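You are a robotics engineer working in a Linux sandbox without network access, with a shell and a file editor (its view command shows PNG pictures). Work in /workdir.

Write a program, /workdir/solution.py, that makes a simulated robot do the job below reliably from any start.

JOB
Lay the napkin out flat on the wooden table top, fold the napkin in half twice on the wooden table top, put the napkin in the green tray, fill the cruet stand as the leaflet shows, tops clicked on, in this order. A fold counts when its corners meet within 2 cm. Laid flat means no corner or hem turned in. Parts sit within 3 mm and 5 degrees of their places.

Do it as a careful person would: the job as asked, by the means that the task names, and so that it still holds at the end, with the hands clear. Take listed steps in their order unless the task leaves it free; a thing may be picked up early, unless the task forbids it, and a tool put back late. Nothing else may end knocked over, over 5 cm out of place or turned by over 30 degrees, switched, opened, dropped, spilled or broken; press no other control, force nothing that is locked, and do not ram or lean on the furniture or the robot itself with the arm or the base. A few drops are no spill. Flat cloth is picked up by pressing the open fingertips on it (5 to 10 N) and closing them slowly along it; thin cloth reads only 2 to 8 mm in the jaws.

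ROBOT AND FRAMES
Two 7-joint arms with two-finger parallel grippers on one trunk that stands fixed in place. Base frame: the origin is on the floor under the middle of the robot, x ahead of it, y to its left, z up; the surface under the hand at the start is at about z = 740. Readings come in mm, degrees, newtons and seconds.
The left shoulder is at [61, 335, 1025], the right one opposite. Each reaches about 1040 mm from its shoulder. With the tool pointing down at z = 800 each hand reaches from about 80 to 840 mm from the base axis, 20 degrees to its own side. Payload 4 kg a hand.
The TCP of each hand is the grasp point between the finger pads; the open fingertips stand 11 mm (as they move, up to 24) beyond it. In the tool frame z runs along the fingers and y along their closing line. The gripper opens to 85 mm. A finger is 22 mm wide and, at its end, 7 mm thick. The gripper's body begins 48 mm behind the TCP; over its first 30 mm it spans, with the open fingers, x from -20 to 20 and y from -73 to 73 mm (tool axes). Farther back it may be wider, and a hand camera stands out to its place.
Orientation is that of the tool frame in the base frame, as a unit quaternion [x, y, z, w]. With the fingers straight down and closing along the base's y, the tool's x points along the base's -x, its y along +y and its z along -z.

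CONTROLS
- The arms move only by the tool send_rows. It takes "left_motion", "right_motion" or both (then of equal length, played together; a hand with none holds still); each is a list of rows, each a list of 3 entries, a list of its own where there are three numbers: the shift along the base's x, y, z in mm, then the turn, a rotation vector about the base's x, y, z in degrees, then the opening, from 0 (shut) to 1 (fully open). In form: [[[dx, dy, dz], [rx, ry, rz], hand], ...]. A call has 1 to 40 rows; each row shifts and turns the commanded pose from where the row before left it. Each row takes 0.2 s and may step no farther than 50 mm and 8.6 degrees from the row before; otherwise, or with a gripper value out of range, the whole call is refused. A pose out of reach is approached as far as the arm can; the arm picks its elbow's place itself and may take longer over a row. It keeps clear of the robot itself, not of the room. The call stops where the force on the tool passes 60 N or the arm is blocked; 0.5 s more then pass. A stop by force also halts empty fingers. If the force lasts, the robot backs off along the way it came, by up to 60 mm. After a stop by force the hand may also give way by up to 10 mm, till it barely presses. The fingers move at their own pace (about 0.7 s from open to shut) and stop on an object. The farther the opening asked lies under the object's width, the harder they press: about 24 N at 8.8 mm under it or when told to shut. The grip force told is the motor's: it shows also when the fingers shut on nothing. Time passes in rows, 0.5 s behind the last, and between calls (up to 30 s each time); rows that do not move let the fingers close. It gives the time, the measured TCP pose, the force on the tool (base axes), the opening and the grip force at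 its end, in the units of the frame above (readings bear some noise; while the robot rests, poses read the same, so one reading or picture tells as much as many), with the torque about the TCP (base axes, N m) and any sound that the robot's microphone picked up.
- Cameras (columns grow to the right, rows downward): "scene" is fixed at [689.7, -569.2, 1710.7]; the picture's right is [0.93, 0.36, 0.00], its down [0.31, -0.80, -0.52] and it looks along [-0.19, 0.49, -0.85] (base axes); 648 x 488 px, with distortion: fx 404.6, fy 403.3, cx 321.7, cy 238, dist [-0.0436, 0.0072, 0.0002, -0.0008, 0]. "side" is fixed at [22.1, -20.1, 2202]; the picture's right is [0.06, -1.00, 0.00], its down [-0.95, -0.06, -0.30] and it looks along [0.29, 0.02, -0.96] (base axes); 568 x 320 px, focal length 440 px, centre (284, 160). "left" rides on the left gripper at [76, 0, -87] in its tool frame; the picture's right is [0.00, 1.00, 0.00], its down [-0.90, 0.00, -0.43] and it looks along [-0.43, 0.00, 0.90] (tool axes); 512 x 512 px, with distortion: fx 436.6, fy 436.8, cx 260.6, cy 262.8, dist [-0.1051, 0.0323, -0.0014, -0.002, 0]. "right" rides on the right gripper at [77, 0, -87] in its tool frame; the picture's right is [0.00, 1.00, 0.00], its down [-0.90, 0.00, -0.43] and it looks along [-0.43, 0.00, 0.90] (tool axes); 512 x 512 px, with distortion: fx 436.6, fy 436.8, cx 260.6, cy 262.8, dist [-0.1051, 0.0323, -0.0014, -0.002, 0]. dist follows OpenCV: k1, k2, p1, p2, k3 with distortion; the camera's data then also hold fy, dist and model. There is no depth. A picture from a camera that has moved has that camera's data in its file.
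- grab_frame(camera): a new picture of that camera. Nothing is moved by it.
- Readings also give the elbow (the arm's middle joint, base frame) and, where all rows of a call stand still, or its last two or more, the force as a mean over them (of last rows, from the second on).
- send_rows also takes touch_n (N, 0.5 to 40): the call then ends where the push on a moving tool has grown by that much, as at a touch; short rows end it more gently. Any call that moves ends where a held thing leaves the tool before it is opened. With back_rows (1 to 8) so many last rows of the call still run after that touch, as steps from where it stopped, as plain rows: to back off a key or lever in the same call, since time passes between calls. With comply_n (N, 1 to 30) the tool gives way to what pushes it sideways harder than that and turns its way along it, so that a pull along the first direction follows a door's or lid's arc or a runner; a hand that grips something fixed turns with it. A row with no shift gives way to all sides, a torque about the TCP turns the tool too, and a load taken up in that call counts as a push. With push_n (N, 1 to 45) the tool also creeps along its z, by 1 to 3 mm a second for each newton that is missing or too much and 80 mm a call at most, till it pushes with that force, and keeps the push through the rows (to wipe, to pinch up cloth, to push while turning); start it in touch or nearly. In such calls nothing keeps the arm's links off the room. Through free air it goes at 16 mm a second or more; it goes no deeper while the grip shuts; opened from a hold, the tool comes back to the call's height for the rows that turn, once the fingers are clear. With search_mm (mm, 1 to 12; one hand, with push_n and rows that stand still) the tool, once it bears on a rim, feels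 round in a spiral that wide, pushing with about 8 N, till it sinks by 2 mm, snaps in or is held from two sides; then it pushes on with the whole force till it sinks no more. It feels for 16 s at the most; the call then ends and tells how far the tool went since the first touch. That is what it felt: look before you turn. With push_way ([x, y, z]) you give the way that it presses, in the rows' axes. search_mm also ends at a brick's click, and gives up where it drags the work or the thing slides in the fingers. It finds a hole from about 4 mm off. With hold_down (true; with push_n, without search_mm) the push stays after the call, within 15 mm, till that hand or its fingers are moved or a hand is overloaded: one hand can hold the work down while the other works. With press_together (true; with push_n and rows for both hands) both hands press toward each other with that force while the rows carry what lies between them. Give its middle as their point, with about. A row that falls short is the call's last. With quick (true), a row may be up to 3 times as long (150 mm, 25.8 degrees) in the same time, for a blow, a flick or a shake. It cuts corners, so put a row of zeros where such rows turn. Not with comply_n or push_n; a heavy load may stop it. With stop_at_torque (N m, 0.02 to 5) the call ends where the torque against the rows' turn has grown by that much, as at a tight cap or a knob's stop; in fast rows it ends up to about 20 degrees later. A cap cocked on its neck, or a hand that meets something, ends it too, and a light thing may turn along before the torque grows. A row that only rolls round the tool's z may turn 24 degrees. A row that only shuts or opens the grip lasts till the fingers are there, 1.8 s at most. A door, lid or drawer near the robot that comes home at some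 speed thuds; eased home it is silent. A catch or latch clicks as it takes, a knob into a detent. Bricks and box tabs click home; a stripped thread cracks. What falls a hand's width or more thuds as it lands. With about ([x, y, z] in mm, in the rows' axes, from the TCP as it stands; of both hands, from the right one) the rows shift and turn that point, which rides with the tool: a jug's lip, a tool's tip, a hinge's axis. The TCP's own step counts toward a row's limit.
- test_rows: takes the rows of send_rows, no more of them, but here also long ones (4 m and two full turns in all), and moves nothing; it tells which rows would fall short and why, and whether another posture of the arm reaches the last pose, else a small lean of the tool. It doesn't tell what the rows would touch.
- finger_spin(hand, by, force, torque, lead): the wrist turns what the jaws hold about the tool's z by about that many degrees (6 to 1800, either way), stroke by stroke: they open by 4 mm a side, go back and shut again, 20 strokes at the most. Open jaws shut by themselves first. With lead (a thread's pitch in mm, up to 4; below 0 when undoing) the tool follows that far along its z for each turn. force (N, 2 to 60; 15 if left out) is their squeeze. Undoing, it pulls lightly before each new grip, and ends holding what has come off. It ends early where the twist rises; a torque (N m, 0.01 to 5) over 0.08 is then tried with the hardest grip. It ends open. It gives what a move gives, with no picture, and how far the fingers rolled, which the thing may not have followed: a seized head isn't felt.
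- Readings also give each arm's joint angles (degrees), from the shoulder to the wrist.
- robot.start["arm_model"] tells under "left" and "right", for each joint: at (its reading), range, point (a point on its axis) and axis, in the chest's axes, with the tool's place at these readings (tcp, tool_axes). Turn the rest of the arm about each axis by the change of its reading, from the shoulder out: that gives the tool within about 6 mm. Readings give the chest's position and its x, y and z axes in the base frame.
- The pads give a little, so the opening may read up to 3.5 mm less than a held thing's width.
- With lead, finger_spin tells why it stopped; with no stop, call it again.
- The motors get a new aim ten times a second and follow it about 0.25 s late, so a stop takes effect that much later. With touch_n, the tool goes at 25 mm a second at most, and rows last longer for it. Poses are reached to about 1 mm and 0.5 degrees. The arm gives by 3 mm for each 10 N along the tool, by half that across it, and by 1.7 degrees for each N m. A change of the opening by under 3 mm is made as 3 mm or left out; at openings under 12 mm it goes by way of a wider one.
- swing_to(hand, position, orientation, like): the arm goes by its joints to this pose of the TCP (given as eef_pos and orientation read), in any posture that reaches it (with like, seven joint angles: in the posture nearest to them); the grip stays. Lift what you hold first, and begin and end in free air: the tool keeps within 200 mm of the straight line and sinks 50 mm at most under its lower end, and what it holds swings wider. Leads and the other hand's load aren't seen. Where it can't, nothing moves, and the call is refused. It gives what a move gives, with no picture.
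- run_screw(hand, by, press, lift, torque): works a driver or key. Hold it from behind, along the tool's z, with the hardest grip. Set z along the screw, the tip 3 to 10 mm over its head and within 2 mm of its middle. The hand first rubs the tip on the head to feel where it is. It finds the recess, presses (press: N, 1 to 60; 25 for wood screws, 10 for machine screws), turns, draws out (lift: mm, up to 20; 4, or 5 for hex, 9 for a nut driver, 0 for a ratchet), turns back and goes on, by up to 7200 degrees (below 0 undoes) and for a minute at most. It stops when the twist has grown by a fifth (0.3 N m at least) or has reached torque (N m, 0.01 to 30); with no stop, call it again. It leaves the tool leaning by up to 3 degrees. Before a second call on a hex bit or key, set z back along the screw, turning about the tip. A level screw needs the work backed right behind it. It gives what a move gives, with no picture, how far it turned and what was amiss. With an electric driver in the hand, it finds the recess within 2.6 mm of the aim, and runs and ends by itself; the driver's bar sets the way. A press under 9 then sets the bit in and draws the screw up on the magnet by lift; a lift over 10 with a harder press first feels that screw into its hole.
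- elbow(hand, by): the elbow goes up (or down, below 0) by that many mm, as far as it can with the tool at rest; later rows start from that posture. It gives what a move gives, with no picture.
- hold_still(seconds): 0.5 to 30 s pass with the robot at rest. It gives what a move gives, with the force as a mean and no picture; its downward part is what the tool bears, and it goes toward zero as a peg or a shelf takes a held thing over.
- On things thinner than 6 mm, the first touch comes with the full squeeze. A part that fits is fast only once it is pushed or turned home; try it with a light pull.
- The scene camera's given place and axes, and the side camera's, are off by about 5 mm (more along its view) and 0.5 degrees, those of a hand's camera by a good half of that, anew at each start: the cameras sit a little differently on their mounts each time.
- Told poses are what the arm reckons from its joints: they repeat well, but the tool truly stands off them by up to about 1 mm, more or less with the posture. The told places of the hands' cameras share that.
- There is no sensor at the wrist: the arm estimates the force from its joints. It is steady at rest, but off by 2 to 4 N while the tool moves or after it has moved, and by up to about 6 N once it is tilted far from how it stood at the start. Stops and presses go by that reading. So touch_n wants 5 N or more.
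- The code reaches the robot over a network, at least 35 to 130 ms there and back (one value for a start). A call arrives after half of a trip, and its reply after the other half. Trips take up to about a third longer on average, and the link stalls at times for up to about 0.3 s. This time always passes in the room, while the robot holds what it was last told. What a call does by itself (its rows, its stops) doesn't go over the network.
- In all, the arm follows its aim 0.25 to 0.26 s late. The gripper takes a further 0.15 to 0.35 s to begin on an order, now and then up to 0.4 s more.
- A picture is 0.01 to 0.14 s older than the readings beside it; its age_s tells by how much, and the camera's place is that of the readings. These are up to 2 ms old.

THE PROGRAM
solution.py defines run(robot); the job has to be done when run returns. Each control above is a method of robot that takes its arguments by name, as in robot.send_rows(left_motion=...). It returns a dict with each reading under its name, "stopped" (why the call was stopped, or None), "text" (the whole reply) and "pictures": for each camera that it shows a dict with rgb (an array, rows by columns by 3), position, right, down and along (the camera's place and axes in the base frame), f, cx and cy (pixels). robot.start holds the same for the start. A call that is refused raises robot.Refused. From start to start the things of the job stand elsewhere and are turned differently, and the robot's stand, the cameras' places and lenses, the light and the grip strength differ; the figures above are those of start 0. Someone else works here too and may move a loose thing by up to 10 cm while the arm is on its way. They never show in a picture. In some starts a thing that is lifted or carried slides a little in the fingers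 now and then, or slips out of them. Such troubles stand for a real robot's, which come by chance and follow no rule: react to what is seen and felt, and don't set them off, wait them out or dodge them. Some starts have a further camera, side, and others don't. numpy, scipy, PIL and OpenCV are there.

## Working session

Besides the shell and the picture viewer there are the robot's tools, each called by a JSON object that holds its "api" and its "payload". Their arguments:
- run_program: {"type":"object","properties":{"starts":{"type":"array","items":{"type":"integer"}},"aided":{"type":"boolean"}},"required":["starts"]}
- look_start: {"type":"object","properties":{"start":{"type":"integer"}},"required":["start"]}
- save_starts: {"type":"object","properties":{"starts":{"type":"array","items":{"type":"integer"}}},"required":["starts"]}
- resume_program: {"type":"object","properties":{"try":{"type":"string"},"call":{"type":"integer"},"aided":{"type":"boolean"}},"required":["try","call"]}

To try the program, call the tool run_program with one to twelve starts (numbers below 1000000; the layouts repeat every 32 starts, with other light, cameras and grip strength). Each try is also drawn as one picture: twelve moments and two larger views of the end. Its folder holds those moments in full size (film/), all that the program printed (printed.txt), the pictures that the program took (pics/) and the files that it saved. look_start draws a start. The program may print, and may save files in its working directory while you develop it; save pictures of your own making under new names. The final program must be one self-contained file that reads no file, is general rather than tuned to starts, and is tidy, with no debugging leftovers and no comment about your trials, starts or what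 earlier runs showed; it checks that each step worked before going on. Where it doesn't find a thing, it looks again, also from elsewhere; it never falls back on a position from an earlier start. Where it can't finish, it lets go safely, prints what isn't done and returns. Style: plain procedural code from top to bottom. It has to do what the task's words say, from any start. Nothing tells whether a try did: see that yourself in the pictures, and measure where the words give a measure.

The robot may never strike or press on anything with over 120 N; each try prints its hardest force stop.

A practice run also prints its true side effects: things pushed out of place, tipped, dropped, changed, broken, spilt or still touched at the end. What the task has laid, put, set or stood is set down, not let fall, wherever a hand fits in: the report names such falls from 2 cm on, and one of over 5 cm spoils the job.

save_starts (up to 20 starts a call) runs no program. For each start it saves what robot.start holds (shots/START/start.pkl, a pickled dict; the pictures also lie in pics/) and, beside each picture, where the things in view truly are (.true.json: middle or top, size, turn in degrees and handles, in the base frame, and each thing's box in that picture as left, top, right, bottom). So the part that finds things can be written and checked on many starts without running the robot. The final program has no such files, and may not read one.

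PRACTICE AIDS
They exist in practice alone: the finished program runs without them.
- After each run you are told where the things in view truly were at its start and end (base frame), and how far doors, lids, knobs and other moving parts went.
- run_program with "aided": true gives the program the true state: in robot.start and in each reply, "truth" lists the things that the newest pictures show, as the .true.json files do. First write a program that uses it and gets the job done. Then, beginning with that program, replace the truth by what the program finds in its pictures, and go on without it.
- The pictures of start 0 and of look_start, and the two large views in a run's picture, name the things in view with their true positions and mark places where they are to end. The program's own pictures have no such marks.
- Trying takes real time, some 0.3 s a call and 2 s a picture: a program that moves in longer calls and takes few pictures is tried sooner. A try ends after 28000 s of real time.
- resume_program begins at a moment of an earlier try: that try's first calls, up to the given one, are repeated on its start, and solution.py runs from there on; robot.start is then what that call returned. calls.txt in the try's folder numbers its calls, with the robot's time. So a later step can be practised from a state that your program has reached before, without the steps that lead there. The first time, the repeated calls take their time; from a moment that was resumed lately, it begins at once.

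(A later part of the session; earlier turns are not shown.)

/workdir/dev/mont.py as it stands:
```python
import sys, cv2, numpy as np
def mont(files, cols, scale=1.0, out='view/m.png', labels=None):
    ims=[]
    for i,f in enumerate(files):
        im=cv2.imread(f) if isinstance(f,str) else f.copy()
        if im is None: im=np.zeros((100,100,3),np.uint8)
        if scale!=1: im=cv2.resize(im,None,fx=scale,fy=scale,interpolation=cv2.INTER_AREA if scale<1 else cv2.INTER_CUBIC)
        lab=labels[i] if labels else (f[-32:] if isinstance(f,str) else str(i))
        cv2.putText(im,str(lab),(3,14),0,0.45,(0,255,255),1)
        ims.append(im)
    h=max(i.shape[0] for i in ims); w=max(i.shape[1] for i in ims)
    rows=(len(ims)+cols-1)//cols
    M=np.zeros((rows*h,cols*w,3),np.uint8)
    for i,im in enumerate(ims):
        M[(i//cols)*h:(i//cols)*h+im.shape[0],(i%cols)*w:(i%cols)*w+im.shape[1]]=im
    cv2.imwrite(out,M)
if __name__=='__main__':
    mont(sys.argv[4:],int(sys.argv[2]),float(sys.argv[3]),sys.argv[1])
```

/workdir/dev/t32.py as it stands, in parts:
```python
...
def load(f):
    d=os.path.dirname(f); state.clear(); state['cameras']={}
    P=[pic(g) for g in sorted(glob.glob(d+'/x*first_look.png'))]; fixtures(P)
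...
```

```bash
cd /workdir; awk '/DONE do_napkin/{f=1} f' runs/084_start618/log.txt | awk '/mount first pourer/{f=1} f' | head -90 | cut -c1-190
```

```text
mount first pourer c307 t499
309 send_rows 501.7 l [ 480.  400. 1051.] [-35.  20. -36.  85.  12.  79.  -1.] r [ 378. -475.  931.] [ -7.  14.  21. 115.  -6.  52. -50.]
  locate first pourer x044 [ 369. -421.  761.] tilt 93 to 96 s0.87 err [-1.1 -2.6 -0.2] tilt 90
312 send_rows 504.6 l [ 480.  400. 1051.] [-35.  20. -36.  85.  12.  79.  -1.] r [ 369. -417.  810.] [  69.   67.   53.  129.   13.   27. -125.]
314 send_rows 506.5 l [ 480.  400. 1050.] [-35.  20. -36.  85.  12.  79.  -1.] r [ 369. -417.  784.] [  68.   71.   50.  128.   11.   26. -127.]
315 send_rows 507.7 l [ 480.  400. 1051.] [-35.  20. -36.  85.  12.  79.  -1.] r [ 368. -417.  770.] [  68.   73.   49.  127.   10.   24. -127.]
    c315 t508 r[ 368.2 -416.8  769.8] F[-1.  3. -1.] o48.3 {'touch_n': 9}   
316 send_rows 509.0 l [ 480.  400. 1051.] [-35.  20. -36.  85.  12.  79.  -1.] r [ 368. -417.  770.] [  69.   74.   49.  127.   10.   24. -128.]
    c316 t509 r[ 368.2 -416.6  770. ] F[-1.  3. -1.] o17.1    
317 send_rows 510.2 l [ 480.  400. 1051.] [-35.  20. -36.  85.  12.  79.  -1.] r [ 369. -416.  788.] [  69.   71.   51.  128.   11.   25. -126.]
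  took first pourer foot [ 4.7 -0.  25. ] pitch -32 gf 40.6
fit_in first pourer c317 t510
318 elbow 512.8 l [ 480.  400. 1051.] [-35.  20. -36.  85.  12.  79.  -1.] r [ 368. -417.  788.] [  46.   58.   17.  128.   58.   46. -175.]
    elbow [  69.   71.   51.  128.   11.   25. -126.] -> [  46.   58.   17.  128.   58.   46. -175.]
320 send_rows 517.0 l [ 480.  400. 1051.] [-35.  20. -36.  85.  12.  79.  -1.] r [ 448. -705.  976.] [-70.  44. -52.  71.  34.  80.   5.]
  stand x045 [ 408. -694.  740.] s0.24 err [ 0.4 -2.9  0. ] -0.4
323 send_rows 519.0 l [ 480.  400. 1051.] [-35.  20. -36.  85.  12.  79.  -1.] r [ 437. -652.  904.] [-47.  62. -39.  49.  36. 111.   3.]
325 send_rows 521.7 l [ 480.  400. 1051.] [-35.  20. -36.  85.  12.  79.  -1.] r [ 437. -652.  875.] [-48.  64. -40.  52.  38. 107.   1.]
    c325 t522 r[ 437.1 -652.5  874.7] F[1. 1. 0.] o25.5 {'touch_n': 7}  the force on the tool changed by as much as w  
326 send_rows 538.8 l [ 480.  400. 1051.] [-35.  20. -36.  85.  12.  79.  -1.] r [ 439. -648.  875.] [-47.  63. -38.  52.  36. 107.   2.]
    c326 t539 r[ 439.2 -647.7  874.9] F[-1.  0.  6.] o25.5 {'push_n': 10, 'search_mm': 5, 'push_way': [0, 0, -1]}  ['the right tool went since the first touch: [2.3, 4.8, 0.6]'] 
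327 send_rows 540.4 l [ 480.  400. 1051.] [-35.  20. -36.  85.  12.  79.  -1.] r [ 440. -646.  910.] [-47.  60. -38.  50.  35. 110.   3.]
329 send_rows 542.8 l [ 480.  400. 1051.] [-35.  20. -36.  85.  12.  79.  -1.] r [ 447. -704.  975.] [-68.  43. -49.  70.  31.  80.   7.]
  stand x046 [ 408. -694.  740.] s0.24 err [ 0.4 -2.9  0. ] -0.4
332 send_rows 544.5 l [ 480.  400. 1051.] [-35.  20. -36.  85.  12.  79.  -1.] r [ 435. -653.  905.] [-48.  61. -38.  51.  36. 109.   3.]
334 send_rows 547.3 l [ 480.  400. 1051.] [-35.  20. -36.  85.  12.  79.  -1.] r [ 435. -653.  874.] [-48.  62. -37.  53.  36. 106.   2.]
    c334 t547 r[ 434.9 -653.1  874.5] F[-0.  2.  1.] o25.5 {'touch_n': 7}  the force on the tool changed by as much as w  
335 send_rows 564.5 l [ 480.  400. 1051.] [-35.  20. -36.  85.  12.  79.  -1.] r [ 437. -648.  875.] [-47.  62. -35.  53.  34. 105.   3.]
    c335 t564 r[ 437.  -648.4  875. ] F[-0. -1.  5.] o25.5 {'push_n': 10, 'search_mm': 5, 'push_way': [0, 0, -1]}  ['the right tool went since the first touch: [2.1, 4.4, 0.4]'] 
336 send_rows 566.0 l [ 480.  400. 1051.] [-35.  20. -36.  85.  12.  79.  -1.] r [ 437. -648.  910.] [-46.  60. -35.  51.  33. 109.   4.]
338 send_rows 567.8 l [ 480.  400. 1050.] [-34.  20. -36.  85.  12.  79.  -1.] r [ 447. -704.  976.] [-67.  42. -46.  71.  29.  79.   8.]
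  stand x047 [ 408. -694.  740.] s0.24 err [ 0.4 -2.9  0. ] -0.4
341 send_rows 569.5 l [ 480.  400. 1051.] [-34.  20. -36.  85.  12.  79.  -1.] r [ 440. -653.  905.] [-46.  61. -34.  49.  33. 109.   5.]
343 send_rows 572.3 l [ 480.  400. 1051.] [-34.  20. -36.  85.  12.  79.  -1.] r [ 440. -652.  874.] [-46.  63. -35.  51.  34. 106.   4.]
    c343 t572 r[ 440.1 -652.2  874.5] F[ 0.  1. -2.] o25.5 {'touch_n': 7}  the force on the tool changed by as much as w  
344 send_rows 589.4 l [ 480.  400. 1051.] [-34.  20. -35.  85.  12.  79.  -1.] r [ 442. -649.  875.] [-45.  62. -33.  51.  33. 106.   4.]
    c344 t589 r[ 442.3 -648.6  875. ] F[-2. -3.  7.] o25.5 {'push_n': 10, 'search_mm': 5, 'push_way': [0, 0, -1]}  ['the right tool went since the first touch: [2.2, 4.0, 0.7]'] 
345 send_rows 591.0 l [ 480.  400. 1051.] [-34.  20. -35.  85.  12.  79.  -1.] r [ 442. -647.  911.] [-45.  60. -33.  49.  32. 110.   5.]
  LOST in fit_in
  LOST in mount
recover False c345 t591
set_aside first pourer c345 t591
347 send_rows 594.1 l [ 480.  400. 1051.] [-34.  20. -35.  85.  12.  79.  -1.] r [ 369. -434.  798.] [-106.   72.  -55.  140.   47.   -0.   53.]
348 elbow 595.0 l [ 480.  400. 1051.] [-34.  20. -35.  85.  12.  79.  -1.] r [ 369. -434.  798.] [-106.   72.  -55.  140.   47.    0.   52.]
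    elbow [-106.   72.  -55.  140.   47.   -0.   53.] -> [-106.   72.  -55.  140.   47.    0.   52.]
350 send_rows 597.2 l [ 480.  400. 1051.] [-34.  20. -35.  85.  12.  79.  -1.] r [ 371. -436.  799.] [-97.  92. -78. 107.  36.  63.  86.]
351 send_rows 599.8 l [ 480.  400. 1051.] [-34.  20. -35.  85.  12.  79.  -1.] r [ 371. -437.  770.] [-97.  95. -76. 106.  39.  62.  87.]
    c351 t600 r[ 371.3 -437.4  770.1] F[1. 2. 0.] o25.5 {'touch_n': 6}  the force on the tool changed by as much as w  
  depth -82.2
352 send_rows 600.9 l [ 480.  400. 1051.] [-34.  20. -35.  85.  12.  79.  -1.] r [ 370. -437.  770.] [-97.  95. -76. 106.  39.  62.  87.]
    c352 t601 r[ 370.5 -437.1  770.1] F[ 0.  2. -1.] o38.4    
353 send_rows 602.0 l [ 480.  400. 1051.] [-34.  20. -35.  85.  12.  79.  -1.] r [ 371. -436.  826.] [-97.  89. -80. 108.  34.  63.  84.]
354 send_rows 603.2 l [ 480.  400. 1051.] [-34.  20. -35.  85.  12.  79.  -1.] r [ 370. -436.  826.] [-97.  89. -80. 108.  34.  63.  84.]
    c354 t603 r[ 370.5 -436.4  825.6] F[ 1.  2. -3.] o50.4    
355 send_rows 604.9 l [ 480.  400. 1051.] [-34.  20. -35.  85.  12.  79.  -1.] r [ 371. -437.  885.] [-98.  84. -86. 108.  29.  66.  81.]
356 hold_still 607.0 l [ 480.  400. 1051.] [-34.  20. -35.  85.  12.  79.  -1.] r [ 371. -436.  885.] [-98.  84. -86. 108.  29.  66.  81.]
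survey  c356 t607
357 elbow 610.8 l [ 480.  400. 1051.] [-34.  20. -35.  85.  12.  79.  -1.] r [ 371. -436.  885.] [-63.  44. -11. 109. -36.  73. 154.]
    elbow [-98.  84. -86. 108.  29.  66.  81.] -> [-63.  44. -11. 109. -36.  73. 154.]
359 send_rows 614.7 l [ 480.  400. 1051.] [-34.  20. -35.  85.  12.  79.  -1.] r [ 497. -619. 1119.] [-21.  18.  19.  74.  -8.  74.   7.]
362 send_rows 618.0 l [ 480.  400. 1051.] [-34.  20. -35.  85.  12.  79.  -1.] r [ 534. -249. 1114.] [ 9. 15. -0. 77.  0. 77.  1.]
  known {'stas': (408, -700, 0.29), 'firp': (376, -421, 0.7), 'secp': (329, -555, 0.61), 'firt': (460, -462, 0.9), 'sect': (538, -476, 0.75)}
mount first pourer c363 t618
365 send_rows 623.4 l [ 480.  400. 1051.] [-34.  20. -35.  85.  12.  79.  -1.] r [ 364. -465.  931.] [ -4.  12.  24. 118.  -6.  52. -74.]
  locate first pourer x050 [ 369. -437.  761.] tilt 90 to -101 s0.86 err [-2.2 -1.8  0. ] tilt 90
368 send_rows 630.1 l [ 480.  400. 1051.] [-34.  20. -35.  85.  12.  79.  -1.] r [ 368. -441.  811.] [-74.  60. -28. 104. -22.  63. 146.]
370 send_rows 631.4 l [ 480.  400. 1051.] [-34.  20. -35.  85.  12.  79.  -1.] r [ 368. -440.  784.] [-74.  64. -27. 103. -20.  61. 147.]
371 send_rows 632.5 l [ 480.  400. 1051.] [-34.  20. -35.  85.  12.  79.  -1.] r [ 368. -440.  769.] [-74.  66. -27. 102. -20.  60. 148.]
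    c371 t632 r[ 368.3 -439.8  769. ] F[0. 2. 1.] o48.3 {'touch_n': 9}   
372 send_rows 633.9 l [ 480.  400. 1051.] [-34.  20. -35.  85.  12.  79.  -1.] r [ 368. -440.  770.] [-74.  66. -27. 103. -20.  60. 148.]
    c372 t634 r[ 368.3 -439.8  769.8] F[-0.  2.  0.] o16.8    
373 send_rows 635.0 l [ 480.  400. 1051.] [-34.  20. -35.  85.  12.  79.  -1.] r [ 368. -440.  788.] [-74.  63. -27. 104. -21.  61. 148.]
  took first pourer foot [ 3.8 -0.  24.4] pitch -30 gf 40.6
fit_in first pourer c373 t635
375 send_rows 639.3 l [ 480.  400. 1051.] [-34.  20. -35.  85.  12.  79.  -1.] r [ 437. -728.  976.] [-35.  36.  22.  70. -13.  76.  11.]
  stand x051 [ 408. -700.  740.] s0.29 err [ 0.2 -8.6  0. ] 0.5
378 send_rows 641.0 l [ 480.  400. 1051.] [-34.  20. -35.  85.  12.  79.  -1.] r [ 433. -661.  904.] [-35.  57.  19.  50. -14. 105.   6.]
380 send_rows 643.5 l [ 480.  400. 1051.] [-34.  20. -35.  85.  12.  79.  -1.] r [ 433. -662.  877.] [-35.  58.  19.  52. -14. 101.   6.]
    c380 t644 r[ 433.4 -661.5  876.9] F[1. 0. 0.] o25.2 {'touch_n': 7}  the force on the tool changed by as much as w  
381 send_rows 660.6 l [ 480.  400. 1051.] [-34.  20. -35.  85.  12.  79.  -1.] r [ 436. -658.  878.] [-35.  58.  18.  52. -14. 101.   5.]
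    c381 t661 r[ 435.6 -657.8  877.8] F[-0. -1. 10.] o25.2 {'push_n': 10, 'search_mm': 5, 'push_way': [0, 0, -1]}  ['the right tool went since the first touch: [2.2, 4.1, 0.7]'] 
382 send_rows 662.2 l [ 480.  400. 1051.] [-34.  20. -35.  85.  12.  79.  -1.] r [ 436. -656.  913.] [-35.  56.  18.  50. -13. 106.   5.]
384 send_rows 663.6 l [ 480.  400. 1050.] [-34.  20. -35.  85.  12.  79.  -1.] r [ 436. -728.  976.] [-36.  36.  20.  70. -12.  76.  11.]
  stand x052 [ 408. -700.  740.] s0.29 err [ 0.2 -8.6  0. ] 0.5
387 send_rows 665.1 l [ 480.  400. 1051.] [-34.  20. -35.  85.  12.  79.  -1.] r [ 431. -661.  905.] [-36.  56.  18.  51. -13. 105.   5.]
389 send_rows 667.7 l [ 480.  400. 1051.] [-34.  20. -35.  85.  12.  79.  -1.] r [ 432. -662.  877.] [-36.  58.  18.  52. -13. 101.   5.]
    c389 t668 r[ 431.5 -662.1  877.2] F[1. 1. 0.] o25.2 {'touch_n': 7}  the force on the tool changed by as much as w  
390 send_rows 684.9 l [ 480.  400. 1051.] [-34.  20. -35.  85.  12.  79.  -1.] r [ 433. -658.  878.] [-36.  57.  17.  53. -13. 100.   5.]
    c390 t685 r[ 433.2 -657.7  877.6] F[-1.  0.  7.] o25.2 {'push_n': 10, 'search_mm': 5, 'push_way': [0, 0, -1]}  ['the right tool went since the first touch: [1.7, 4.3, 0.7]'] 
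391 send_rows 686.4 l [ 480.  400. 1051.] [-34.  20. -35.  85.  12.  79.  -1.] r [ 434. -656.  914.] [-36.  55.  17.  51. -12. 105.   4.]
```

```bash
cd /workdir; awk '/^fold_second/{f=1} f{print} /UNFINISHED/{exit}' runs/084_start633/log.txt | cut -c1-230 | head -70
```

```text
fold_second  0 c150 t243
152 send_rows 246.0 l [612. 121. 770.] [ 22.  54.   3.  74.  -3.  52. -18.] r [606. -45. 897.] [ 19.  53.   9.  55. -31.  82. -66.]
153 send_rows 249.7 l [543. 106. 852.] [-44.  74. -66. 117.  11.   1.  57.] r [606. -45. 898.] [ 19.  53.   9.  55. -31.  81. -66.]
154 send_rows 252.2 l [544. 105. 850.] [-44.  75. -66. 116.  11.   2.  57.] r [580.  23. 812.] [ 25.  58.   7.  61. -33.  69. -67.]
155 send_rows 254.4 l [544. 105. 850.] [-44.  75. -66. 116.  11.   2.  57.] r [580.  23. 812.] [ 25.  58.   7.  61. -33.  68. -67.]
156 send_rows 256.5 l [518.  90. 854.] [-38.  67. -59. 129.  14. -22.  62.] r [590. -18. 782.] [ 21.  60.   7.  64. -33.  66. -61.]
157 send_rows 258.5 l [518.  90. 854.] [-38.  67. -59. 129.  14. -22.  62.] r [590. -18. 782.] [ 22.  60.   7.  64. -33.  66. -61.]
158 send_rows 264.8 l [322. 132. 771.] [-19.  48. -31. 141.  64. -14. 104.] r [318.  -9. 771.] [  94.   45.   27.  135.  -49.  -18. -117.]
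159 send_rows 271.1 l [321. 134. 770.] [-19.  48. -32. 141.  64. -13. 104.] r [318. -10. 771.] [  94.   44.   28.  135.  -49.  -17. -116.]
160 send_rows 273.0 l [321. 154. 799.] [-38.  51. -54. 140.  70.   5.  97.] r [298. -12. 800.] [100.  39.  30. 136. -68. -15. -99.]
161 send_rows 274.4 l [321. 153. 799.] [-37.  50. -53. 141.  71.   3.  97.] r [298. -12. 799.] [100.  39.  30. 136. -68. -15. -99.]
162 send_rows 276.3 l [321. 153. 889.] [-53.  54. -88. 136.  49.  30. 105.] r [298. -12. 890.] [ 100.   21.   28.  133. -117.  -25.  -42.]
163 elbow 279.8 l [322. 153. 889.] [-47.  32. -63. 136. -16.  21. 175.] r [298. -12. 889.] [ 100.   22.   28.  133. -117.  -25.  -42.]
    elbow [-53.  54. -88. 136.  49.  30. 105.] -> [-47.  32. -63. 136. -16.  21. 175.]
165 send_rows 285.0 l [ 480.  400. 1050.] [-20.  17. -14.  86.   4.  77.   6.] r [298. -12. 889.] [ 100.   22.   28.  133. -117.  -25.  -42.]
167 send_rows 290.8 l [ 480.  400. 1050.] [-20.  17. -14.  86.   4.  77.   6.] r [ 480. -431. 1050.] [ 118.  -40.   93.   86. -140.  -91.  157.]
168 swing_to 304.4 l [ 480.  400. 1050.] [-20.  17. -14.  86.   4.  77.   6.] r [ 480. -430. 1050.] [-10.  17.   5.  85.  -2.  78.  16.]
170 send_rows 305.4 l [ 480.  400. 1050.] [-20.  17. -14.  86.   4.  77.   6.] r [ 480. -430. 1050.] [-10.  17.   5.  85.  -1.  78.  15.]
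172 send_rows 309.0 l [ 340.    6. 1146.] [ 34.  16. -40.  77.  30.  92. -71.] r [ 480. -430. 1050.] [-9. 17.  5. 85. -1. 78. 14.]
  SEE n020.png 0.25 gap 10 st5 sides [156. 162. 154. 157.] z [1. 1. 2. 2.] top 760.0 mid [375.  63.]
  MEET est4 0.25 gap 10 st5 (1, 1) [[304, -17, 1], [307, -16, 1], [298, -18, 2], [297, -13, 2]]
175 send_rows 312.4 l [ 477.  262. 1106.] [ -7.  13. -25.  82.  10.  81. -17.] r [ 480. -430. 1050.] [-9. 17.  5. 85. -1. 78. 14.]
  tray {'foot': array([383. , 304.4, 740. ]), 'yaw': np.float64(-7.733599782190327), 'score': 1.179815518150702}
178 send_rows 315.6 l [ 324.   12. 1146.] [ 34.  15. -42.  78.  29.  92. -72.] r [ 480. -430. 1050.] [-9. 17.  5. 85. -1. 78. 14.]
  SEE n022.png 0.25 gap 10 st4 sides [156. 161. 154. 158.] z [1. 1. 2. 2.] top 760.0 mid [375.  64.]
slide_pressed   -69 85 c179 t316
181 send_rows 319.8 l [374.  62. 801.] [ 10.  44. -46. 111.  45.  45. -13.] r [ 480. -430. 1050.] [-9. 17.  5. 85. -1. 78. 14.]
182 send_rows 322.2 l [375.  64. 756.] [ 13.  48. -40. 112.  50.  39. -17.] r [ 480. -430. 1050.] [-9. 17.  5. 85. -1. 78. 14.]
    c182 t322 l[375.2  64.1 756.4] F[ 0. -0.  2.] o85.2 {'touch_n': 14}   
183 send_rows 324.1 l [376.  64. 754.] [ 13.  49. -40. 112.  51.  38. -17.] r [ 480. -430. 1050.] [-9. 17.  5. 85. -1. 78. 14.]
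    c183 t324 l[375.8  64.  753.7] F[1. 0. 6.] o85.2 {'push_n': 7}   
184 send_rows 327.6 l [496.  54. 754.] [ 17.  52. -25.  91.  28.  44. -55.] r [ 479. -430. 1050.] [-9. 17.  5. 85. -1. 78. 14.]
    c184 t328 l[495.6  53.7 753.7] F[-0. -0.  7.] o85.2 {'push_n': 6}   
185 send_rows 328.9 l [496.  54. 812.] [ 16.  46. -27.  90.  25.  50. -52.] r [ 480. -430. 1050.] [-9. 17.  5. 85. -1. 78. 14.]
187 send_rows 332.0 l [ 424.   32. 1148.] [ 29.  14. -30.  77.  27.  82. -59.] r [ 480. -430. 1050.] [-9. 17.  5. 85. -1. 78. 14.]
  SEE n023.png 0.26 gap 9 st8 sides [158. 156. 159. 157.] z [1. 1. 2. 2.] top 760.0 mid [498.  57.]
put_in_tray {} c188 t332
190 send_rows 336.8 l [461. 142. 812.] [  9.  37. -21. 108.  18.  36. -64.] r [ 480. -430. 1050.] [-9. 17.  5. 85. -1. 78. 14.]
191 send_rows 339.4 l [460. 143. 777.] [ 10.  41. -20. 109.  21.  32. -66.] r [ 480. -430. 1050.] [-9. 17.  5. 85. -1. 78. 14.]
    c191 t339 l[460.2 143.3 777.4] F[-1.  0.  2.] o60.0 {'touch_n': 12}  the force on the tool changed by as much as w  
192 send_rows 341.4 l [460. 143. 777.] [ 10.  41. -19. 108.  21.  32. -67.] r [ 479. -430. 1050.] [-9. 17.  5. 85. -1. 78. 14.]
    c192 t341 l[460.3 143.  777. ] F[-2.  1.  8.] o60.4 {'push_n': 8}   
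193 send_rows 343.1 l [472. 116. 779.] [ 13.  42. -20. 104.  20.  35. -67.] r [ 480. -430. 1050.] [-9. 17.  5. 85. -1. 78. 14.]
    c193 t343 l[472.3 115.6 778.6] F[-1.  1.  2.] o0.0 {'push_n': 7}   
194 send_rows 344.1 l [472. 116. 791.] [ 13.  41. -20. 104.  19.  36. -67.] r [ 480. -430. 1050.] [-9. 17.  5. 85. -1. 78. 14.]
  pinch 60 l yaw 23 lean 3 o0.0
195 send_rows 346.0 l [472. 116. 791.] [ 13.  41. -20. 104.  19.  36. -67.] r [ 480. -430. 1050.] [-9. 17.  5. 85. -1. 78. 14.]
    c195 t346 l[472.3 116.2 790.9] F[-0. -1. -1.] o70.7    
196 send_rows 348.1 l [460. 143. 767.] [ 11.  42. -19. 109.  21.  30. -66.] r [ 480. -430. 1050.] [-9. 17.  5. 85. -1. 78. 14.]
    c196 t348 l[459.9 142.7 767.3] F[ 0. -0.  0.] o70.7 {'touch_n': 12}   
197 send_rows 350.2 l [460. 143. 763.] [ 11.  42. -18. 109.  21.  30. -66.] r [ 479. -430. 1050.] [-9. 17.  5. 85. -1. 78. 14.]
    c197 t350 l[460.4 142.7 763. ] F[-1. -0.  8.] o71.6 {'push_n': 8}   
198 send_rows 351.8 l [474. 113. 770.] [ 14.  44. -18. 104.  20.  33. -67.] r [ 479. -430. 1050.] [-9. 17.  5. 85. -1. 78. 14.]
    c198 t352 l[474.4 112.7 770. ] F[0. 5. 8.] o7.1 {'push_n': 7}   
199 send_rows 352.9 l [474. 110. 778.] [ 14.  43. -19. 104.  19.  35. -67.] r [ 480. -430. 1050.] [-9. 17.  5. 85. -1. 78. 14.]
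  pinch 70 l yaw 23 lean 3 o6.8
200 send_rows 358.9 l [341. 373. 778.] [-58.  39. -38. 138.  20.  11. -27.] r [ 480. -430. 1050.] [-9. 17.  5. 85. -1. 78. 14.]
201 send_rows 361.0 l [340. 373. 777.] [-59.  40. -39. 138.  20.  11. -26.] r [ 480. -430. 1050.] [-9. 17.  5. 85. -1. 78. 14.]
202 send_rows 362.8 l [340. 372. 856.] [-75.  31. -60. 133.  14.  29. -26.] r [ 480. -430. 1050.] [-9. 17.  5. 85. -1. 78. 14.]
204 send_rows 365.0 l [ 459.  284. 1123.] [-35.  23. -67.  77.  24.  94. -28.] r [ 480. -430. 1050.] [-9. 17.  5. 85. -1. 78. 14.]
  SEE n024.png 0.25 gap 9 st13 sides [155. 163. 160. 144.] z [1. 1. 3. 2.] top 773.0 mid [398. 315.]
207 send_rows 366.4 l [ 481.  291. 1108.] [-38.  22. -67.  81.  25.  86. -27.] r [ 479. -430. 1050.] [-9. 17.  5. 85. -1. 78. 15.]
210 send_rows 368.1 l [ 520.  289. 1208.] [-24.  28. -63.  53.  31. 107. -25.] r [ 480. -430. 1050.] [-9. 17.  5. 85. -1. 78. 14.]
  tray {'foot': array([231.1, 430.8, 740. ]), 'yaw': np.float64(33.049550224866806), 'score': 0.7973174370336283}
213 send_rows 370.8 l [ 425.   15. 1147.] [ 18.  27. -59.  69.  42.  96. -68.] r [ 479. -430. 1050.] [-9. 17.  5. 85. -1. 78. 15.]
216 send_rows 373.5 l [ 471.  315. 1124.] [-39.  24. -66.  76.  23.  94. -23.] r [ 480. -430. 1050.] [-9. 17.  5. 85. -1. 78. 14.]
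  SEE n028.png 0.25 gap 9 st14 sides [158. 166. 164. 145.] z [1. 1. 3. 2.] top 773.0 mid [395. 315.]
219 send_rows 375.3 l [ 468.  445. 1104.] [-64.  34. -70.  73.  15.  93.  -5.] r [ 480. -430. 1050.] [-9. 17.  5. 85. -1. 78. 14.]
  corners 0.97/0.95(11):3@152 0.74/0.97(11):2@3 0.47/0.61(11):1@154 0.85/0.82(11):1@200 hems 15
  holds CC span 143 way 1 angle 49 final False worth [np.float64(0.61), np.float64(0.97)]
```

```bash
cd /workdir; ls runs/084_start618 | grep -E "x0(3[5-9]|4[0-9]|5[01]).*png"; grep -v '^[0-9]' runs/084_start618/log.txt | grep -E "^  stand|PLACED|known" | head -24 | cut -c1-150; python3 dev/mont.py view/a.png 3 0.95 runs/084_start618/x042*.png runs/084_start618/x045*.png runs/084_start618/x051*.png runs/084_start633/x021*.png runs/084_start633/x023*.png runs/084_start633/x024*.png; python3 - <<'EOF'
import json,glob
for n in (21,22,23,24):
    f=glob.glob(f'/workdir/runs/084_start633/x0{n}*.json')[0]
    print(n,[(t['name'],t.get('centre'),t.get('yaw'),t.get('corners')) for t in json.load(open(f))['truth'] if t['name'] in('green tray','napkin')])
EOF
```

```text
x035_sits_in_place-vinegar-cruet.png
x036_locate-cheese-shaker.png
x037_locate_stand-345.png
x038_locate_stand--16.png
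x039_sits_in_place-cheese-shaker.png
x040_locate-chili-shaker.png
x041_locate_stand-345.png
x042_locate_stand--15.png
x043_sits_in_place-chili-shaker.png
x044_locate-first-pourer.png
x045_locate_stand-345.png
x046_locate_stand-345.png
x047_locate_stand-345.png
x048_survey.png
x049_survey.png
x050_locate-first-pourer.png
x051_locate_stand-315.png
  known {'stas': (341, -272, 0.47), 'oilc': (497, -270, 0.55), 'vinc': (542, -597, 0.48), 'ches': (542, -182, 0.53), 'chis': (647, -481, 0.65), 'firp'
  stand x010 [ 340. -270.  748.] s0.43 err [ 0.6 -2.   0. ] 0.0
  stand x011 [ 420. -683.  740.] s0.50 err [ 0.3 -2.2  0. ] 0.4
  known {'stas': (419, -685, 0.45), 'oilc': (500, -346, 0.62), 'vinc': (541, -597, 0.42), 'ches': (563, -396, 0.62), 'chis': (647, -480, 0.74), 'firp'
  stand x027 [ 420. -683.  740.] s0.51 err [ 0.1 -2.4  0. ] -0.0
  stand x029 [ 420. -683.  740.] s0.51 err [ 0.1 -2.4  0. ] -0.0
  stand x030 [ 415. -684.  740.] s0.43 err [-0.8 -2.1  0. ] 0.0
  PLACED oil cruet true-seat [-1.2  3.1  0. ] tilt 0
  stand x033 [ 415. -684.  740.] s0.43 err [-0.8 -2.1  0. ] 0.0
  stand x034 [ 414. -686.  740.] s0.37 err [-0.8 -2.7  0. ] 0.3
  PLACED vinegar cruet true-seat [0.9 1.3 0. ] tilt 0
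  stand x037 [ 414. -686.  740.] s0.37 err [-0.8 -2.7  0. ] 0.3
  stand x038 [ 410. -690.  740.] s0.31 err [ 0.3 -2.   0. ] -0.2
  PLACED cheese shaker true-seat [-2.2  3.3  0. ] tilt 0
  stand x041 [ 410. -690.  740.] s0.31 err [ 0.3 -2.   0. ] -0.2
  stand x042 [ 408. -694.  740.] s0.24 err [ 0.4 -2.9  0. ] -0.4
  PLACED chili shaker true-seat [-1.5  3.6  0. ] tilt 0
  stand x045 [ 408. -694.  740.] s0.24 err [ 0.4 -2.9  0. ] -0.4
  stand x046 [ 408. -694.  740.] s0.24 err [ 0.4 -2.9  0. ] -0.4
  stand x047 [ 408. -694.  740.] s0.24 err [ 0.4 -2.9  0. ] -0.4
  known {'stas': (408, -700, 0.29), 'firp': (376, -421, 0.7), 'secp': (329, -555, 0.61), 'firt': (460, -462, 0.9), 'sect': (538, -476, 0.75)}
  stand x051 [ 408. -700.  740.] s0.29 err [ 0.2 -8.6  0. ] 0.5
  stand x052 [ 408. -700.  740.] s0.29 err [ 0.2 -8.6  0. ] 0.5
  stand x053 [ 408. -700.  740.] s0.29 err [ 0.2 -8.6  0. ] 0.5
21 [('napkin', [374.0, 58.0, 744.0], None, [[302.0, 140.0, 744.0], [298.0, -18.0, 742.0], [449.0, -16.0, 756.0], [451.0, 140.0, 755.0]]), ('green tray', [384.0, 302.0, 751.0], -98.0, None)]
22 [('napkin', [374.0, 58.0, 744.0], None, [[302.0, 140.0, 744.0], [298.0, -18.0, 742.0], [449.0, -16.0, 756.0], [451.0, 140.0, 755.0]])]
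23 [('napkin', [500.0, 51.0, 743.0], None, [[397.0, 14.0, 744.0], [543.0, -48.0, 742.0], [596.0, 93.0, 756.0], [452.0, 153.0, 755.0]])]
24 [('napkin', [400.0, 311.0, 743.0], None, [[323.0, 354.0, 746.0], [322.0, 235.0, 741.0], [475.0, 236.0, 742.0], [469.0, 391.0, 757.0]])]
```

View /workdir/view/a.png

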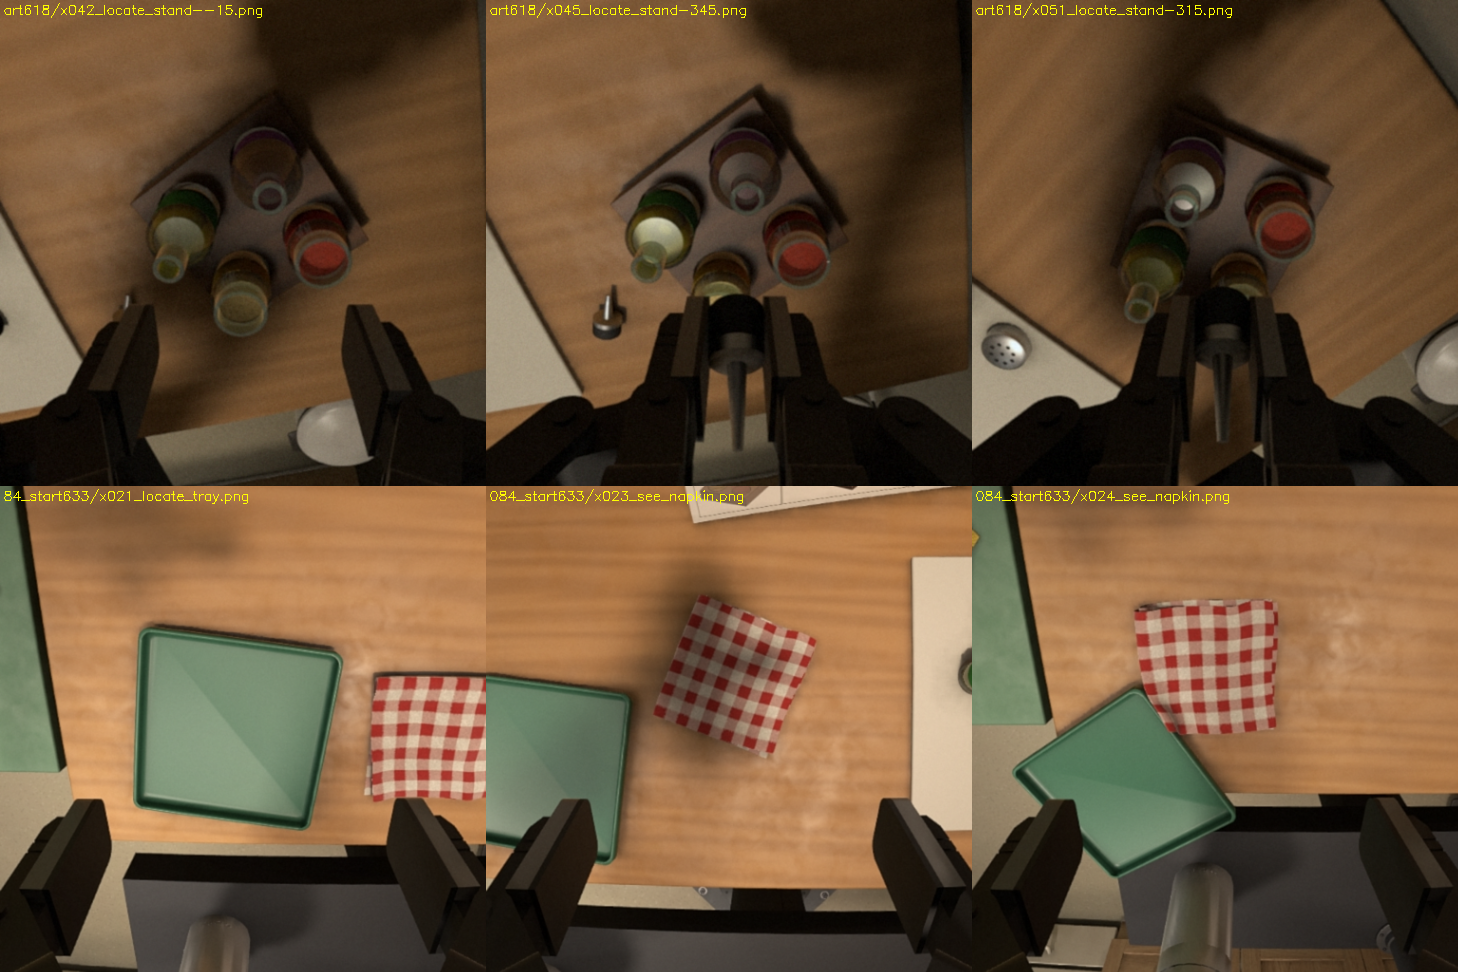

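```bash
cd /workdir; grep -v '^[0-9]' runs/084_start637/log.txt | awk '/DONE clear_work/{f=1} f{print} /UNFINISHED/{exit}' | grep -E "SEE|holds|pinch|laid|stopped|short|limit|test" | cut -c1-170; python3 dev/mont.py view/a.png 4 0.9 $(ls runs/084_start637/n0*.png | tail -11)
```

```text
  SEE n010.png 0.29  st63 sides [183. 145. 205. 182.] z [1. 9. 3. 1.] top 796.0 mid [416. -23.]
  holds Ca span 140 way 1 angle -158 final False worth [np.float64(1.05), np.float64(0.34)]
  pinch 44 l yaw 173 lean 0 o1.9 r yaw 72 lean 0 o2.5
  laid [235. -22.] [581. -22.] span 217 l o1.9 err 1 r o1.9 err 2
  SEE n012.png 0.43  st20 sides [196. 245. 261. 133.] z [1. 1. 4. 6.] top 773.0 mid [491. -45.]
  holds aC span 194 way 1 angle 41 final False worth [np.float64(0.57), np.float64(0.66)]
  pinch 44 l yaw -8 lean 0 o2.5 r yaw -66 lean 0 o1.9
  laid [235. -22.] [581. -22.] span 264 l o2.8 err 1 r o1.9 err 1
  SEE n015.png 0.3  st28 sides [ 97. 288. 101. 338.] z [1. 1. 1. 8.] top 775.0 mid [583. -21.]
  holds CC span 184 way -1 angle 102 final False worth [np.float64(0.64), np.float64(0.19)]
  pinch 44 l yaw 36 lean 0 o2.5 r yaw 59 lean 0 o1.9
  laid [628. -22.] [245. -22.] span 180 l o2.5 err 1 r o2.5 err 2
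  SEE n018.png 0.26  st18 sides [156. 181. 132. 234.] z [1. 1. 1. 1.] top 783.0 mid [287.  15.]
  holds CC span 140 way 1 angle 85 final False worth [np.float64(0.22), np.float64(0.65)]
  pinch 44 l yaw 77 lean 0 o3.1 r yaw 8 lean 0 o11.2
  laid [247. -22.] [581. -22.] span 168 l o3.7 err 1 r o11.2 err 1
  SEE n020.png 0.47  st29 sides [250. 219. 146. 260.] z [1. 1. 1. 0.] top 780.0 mid [506. -16.]
  holds Ca span 158 way 1 angle 131 final False worth [np.float64(0.3), np.float64(0.58)]
  pinch 44 l yaw 89 lean 0 o2.8 r yaw 11 lean 0 o1.9
  laid [235. -22.] [581. -22.] span 267 l o3.1 err 1 r o1.9 err 1
  SEE n022.png 0.5  st43 sides [148. 386. 239. 218.] z [12.  1.  2.  1.] top 776.0 mid [506. -43.]
  holds aa span 180 way -1 angle 92 final False worth [np.float64(0.6), np.float64(0.59)]
  pinch 44 l yaw -64 lean 12 o1.9 r yaw 30 lean 0 o1.9
  laid [628. -22.] [245. -22.] span 169 l o1.9 err 2 r o1.9 err 1
  SEE n024.png 0.6  st77 sides [343. 302. 170. 242.] z [ 8.  1.  1. 12.] top 770.0 mid [359. -18.]
  holds CC span 149 way 1 angle 117 final True worth [np.float64(0.62), np.float64(0.86)]
  pinch 44 l yaw 31 lean 6 o1.6 r yaw 32 lean 12 o1.9
  laid [267. -22.] [581. -22.] span 148 l o1.6 err 1 r o1.9 err 1
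  SEE n026.png 0.74  st37 sides [277. 241. 307. 286.] z [ 3.  1.  1. 10.] top 771.0 mid [463. -25.]
  holds aa span 157 way 1 angle 53 final False worth [np.float64(0.57), np.float64(0.57)]
  pinch 44 l yaw 13 lean 0 o2.5 r yaw -67 lean 0 o2.5
  laid [264. -22.] [581. -22.] span 151 l o2.5 err 1 r o2.5 err 0
  SEE n028.png 0.58  st28 sides [302. 255. 203. 225.] z [2. 4. 1. 1.] top 784.0 mid [466. -19.]
  holds aa span 222 way -1 angle 21 final False worth [np.float64(0.28), np.float64(0.58)]
  pinch 44 l yaw -133 lean 0 o1.9 r yaw -34 lean 0 o1.9
  laid [628. -22.] [245. -22.] span 231 l o1.9 err 1 r o1.9 err 1
  SEE n031.png 0.61  st47 sides [344. 205. 194. 297.] z [ 1. 12.  4.  1.] top 775.0 mid [349. -12.]
  holds Ca span 187 way 1 angle 88 final False worth [np.float64(0.9), np.float64(0.58)]
  pinch 44 l yaw 57 lean 0 o1.9 r yaw -47 lean 0 o1.9
  laid [235. -22.] [581. -22.] span 183 l o1.9 err 2 r o1.9 err 2
  SEE n033.png 0.51  st91 sides [206. 219. 365. 229.] z [1. 7. 1. 1.] top 778.0 mid [470. -31.]
```

View /workdir/view/a.png

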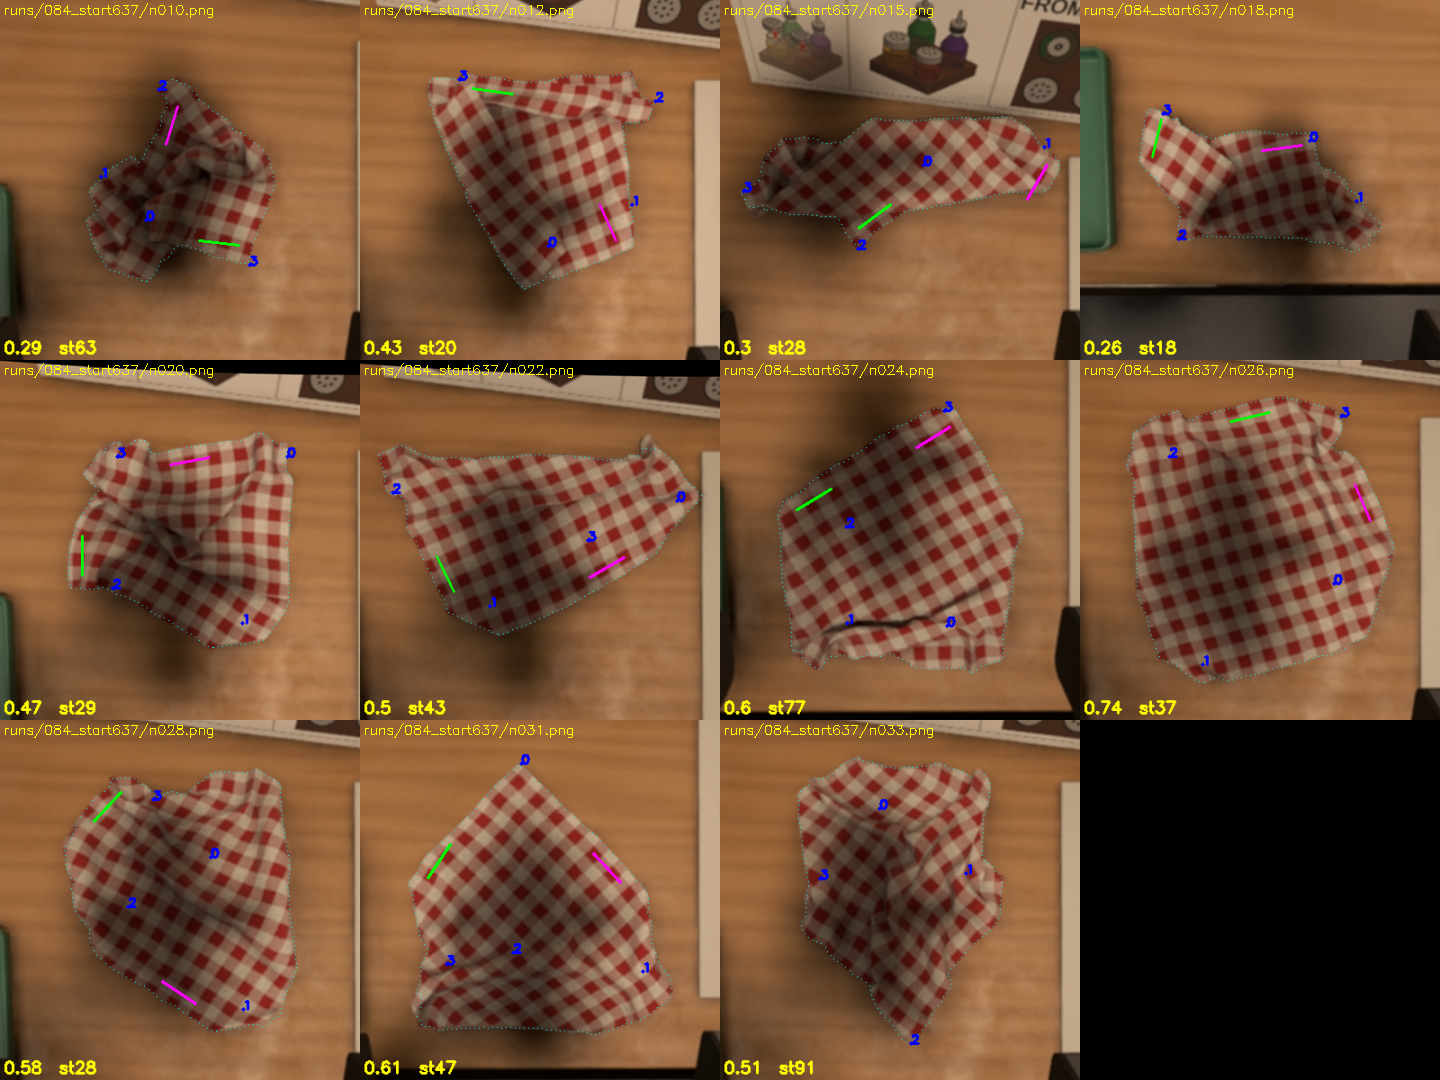

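```bash
cd /workdir; grep -v '^[0-9]' runs/084_start634/log.txt | awk '/DONE clear_work/{f=1} f{print} /UNFINISHED/{exit}' | grep -E "SEE|holds|pinch|laid|stopped|short|limit|test|draw_ap" | cut -c1-150; python3 dev/mont.py view/a.png 4 0.9 $(ls runs/084_start634/n0*.png | tail -12)
```

```text
  SEE n011.png 0.28  st61 sides [191. 114. 216. 199.] z [ 0. 13.  1.  1.] top 799.0 mid [361. -83.]
  holds CC span 141 way 1 angle 6 final False worth [np.float64(1.05), np.float64(0.95)]
  pinch 44 l yaw -39 lean 0 o2.0 r yaw 169 lean 0 o2.0
  laid [235. -65.] [585. -65.] span 226 l o2.0 err 1 r o2.0 err 1
  SEE n013.png 0.56  st258 sides [583. 320. 308. 262.] z [11.  1.  1.  9.] top 777.0 mid [440.  42.]
  holds CC span 230 way -1 angle 12 final True worth [np.float64(0.67), np.float64(1.05)]
  pinch 44 l yaw -87 lean 0 o2.3 r yaw -74 lean 0 o8.6
  laid [632. -65.] [245. -65.] span 206 l o2.0 err 1 r o2.0 err 1
  SEE n016.png 0.87  st18 sides [310. 275. 293. 289.] z [1. 1. 3. 1.] top 759.0 mid [378. -70.]
draw_apart   85 18 c125 t199
draw_apart   85 12 c131 t211
  SEE n019.png 0.89  st14 sides [318. 271. 307. 289.] z [1. 6. 7. 1.] top 763.0 mid [380. -70.]
  holds CC span 240 way 1 angle 1 final True worth [np.float64(1.05), np.float64(0.88)]
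  pinch 44 l yaw -88 lean 0 o0.0 r yaw -84 lean 6 o2.0
  pinch 54 l yaw -88 lean 0 o11.7
  laid [235. -65.] [585. -65.] span 222 l o3.1 err 2 r o2.0 err 1
  SEE n021.png 0.87  st17 sides [304. 309. 249. 315.] z [ 1. 10.  7.  1.] top 757.0 mid [463. -66.]
  holds CC span 221 way 1 angle 4 final True worth [np.float64(0.68), np.float64(0.97)]
  pinch 44 l yaw -84 lean 4 o2.0 r yaw -90 lean 0 o2.3
  laid [235. -65.] [585. -65.] span 205 l o2.0 err 1 r o2.3 err 1
  SEE n023.png 0.76  st41 sides [304. 275. 299. 223.] z [ 1.  9.  1. 12.] top 776.0 mid [457. -58.]
  holds CC span 176 way 1 angle 86 final False worth [np.float64(0.85), np.float64(0.88)]
  pinch 44 l yaw 3 lean 0 o1.6 r yaw -4 lean 0 o0.0
  pinch 54 r yaw -4 lean 0 o2.3
  laid [240. -65.] [585. -65.] span 175 l o1.6 err 2 r o2.0 err 0
  SEE n025.png 0.81  st21 sides [302. 271. 273. 306.] z [ 2. 15. 11. 12.] top 767.0 mid [470. -67.]
draw_apart   85 37 c227 t405
  SEE n027.png 0.9  st20 sides [312. 270. 312. 304.] z [ 1. 14. 13. 12.] top 762.0 mid [472. -65.]
  holds CC span 230 way 1 angle 169 final True worth [np.float64(0.91), np.float64(0.48)]
  pinch 44 l yaw 81 lean 0 o2.7 r yaw 92 lean 0 o2.0
  laid [235. -65.] [585. -65.] span 204 l o2.3 err 0 r o2.0 err 1
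  SEE n029.png 0.88  st19 sides [300. 296. 289. 306.] z [ 1.  9. 15. 12.] top 758.0 mid [453. -81.]
draw_apart   85 21 c265 t472
draw_apart   85 22 c271 t481
  SEE n031.png 0.95  st19 sides [315. 307. 308. 307.] z [ 1. 10.  5. 12.] top 756.0 mid [456. -80.]
draw_apart   85 13 c287 t509
  SEE n033.png 0.96  st19 sides [308. 317. 306. 309.] z [ 1. 10.  5. 12.] top 755.0 mid [456. -80.]
```

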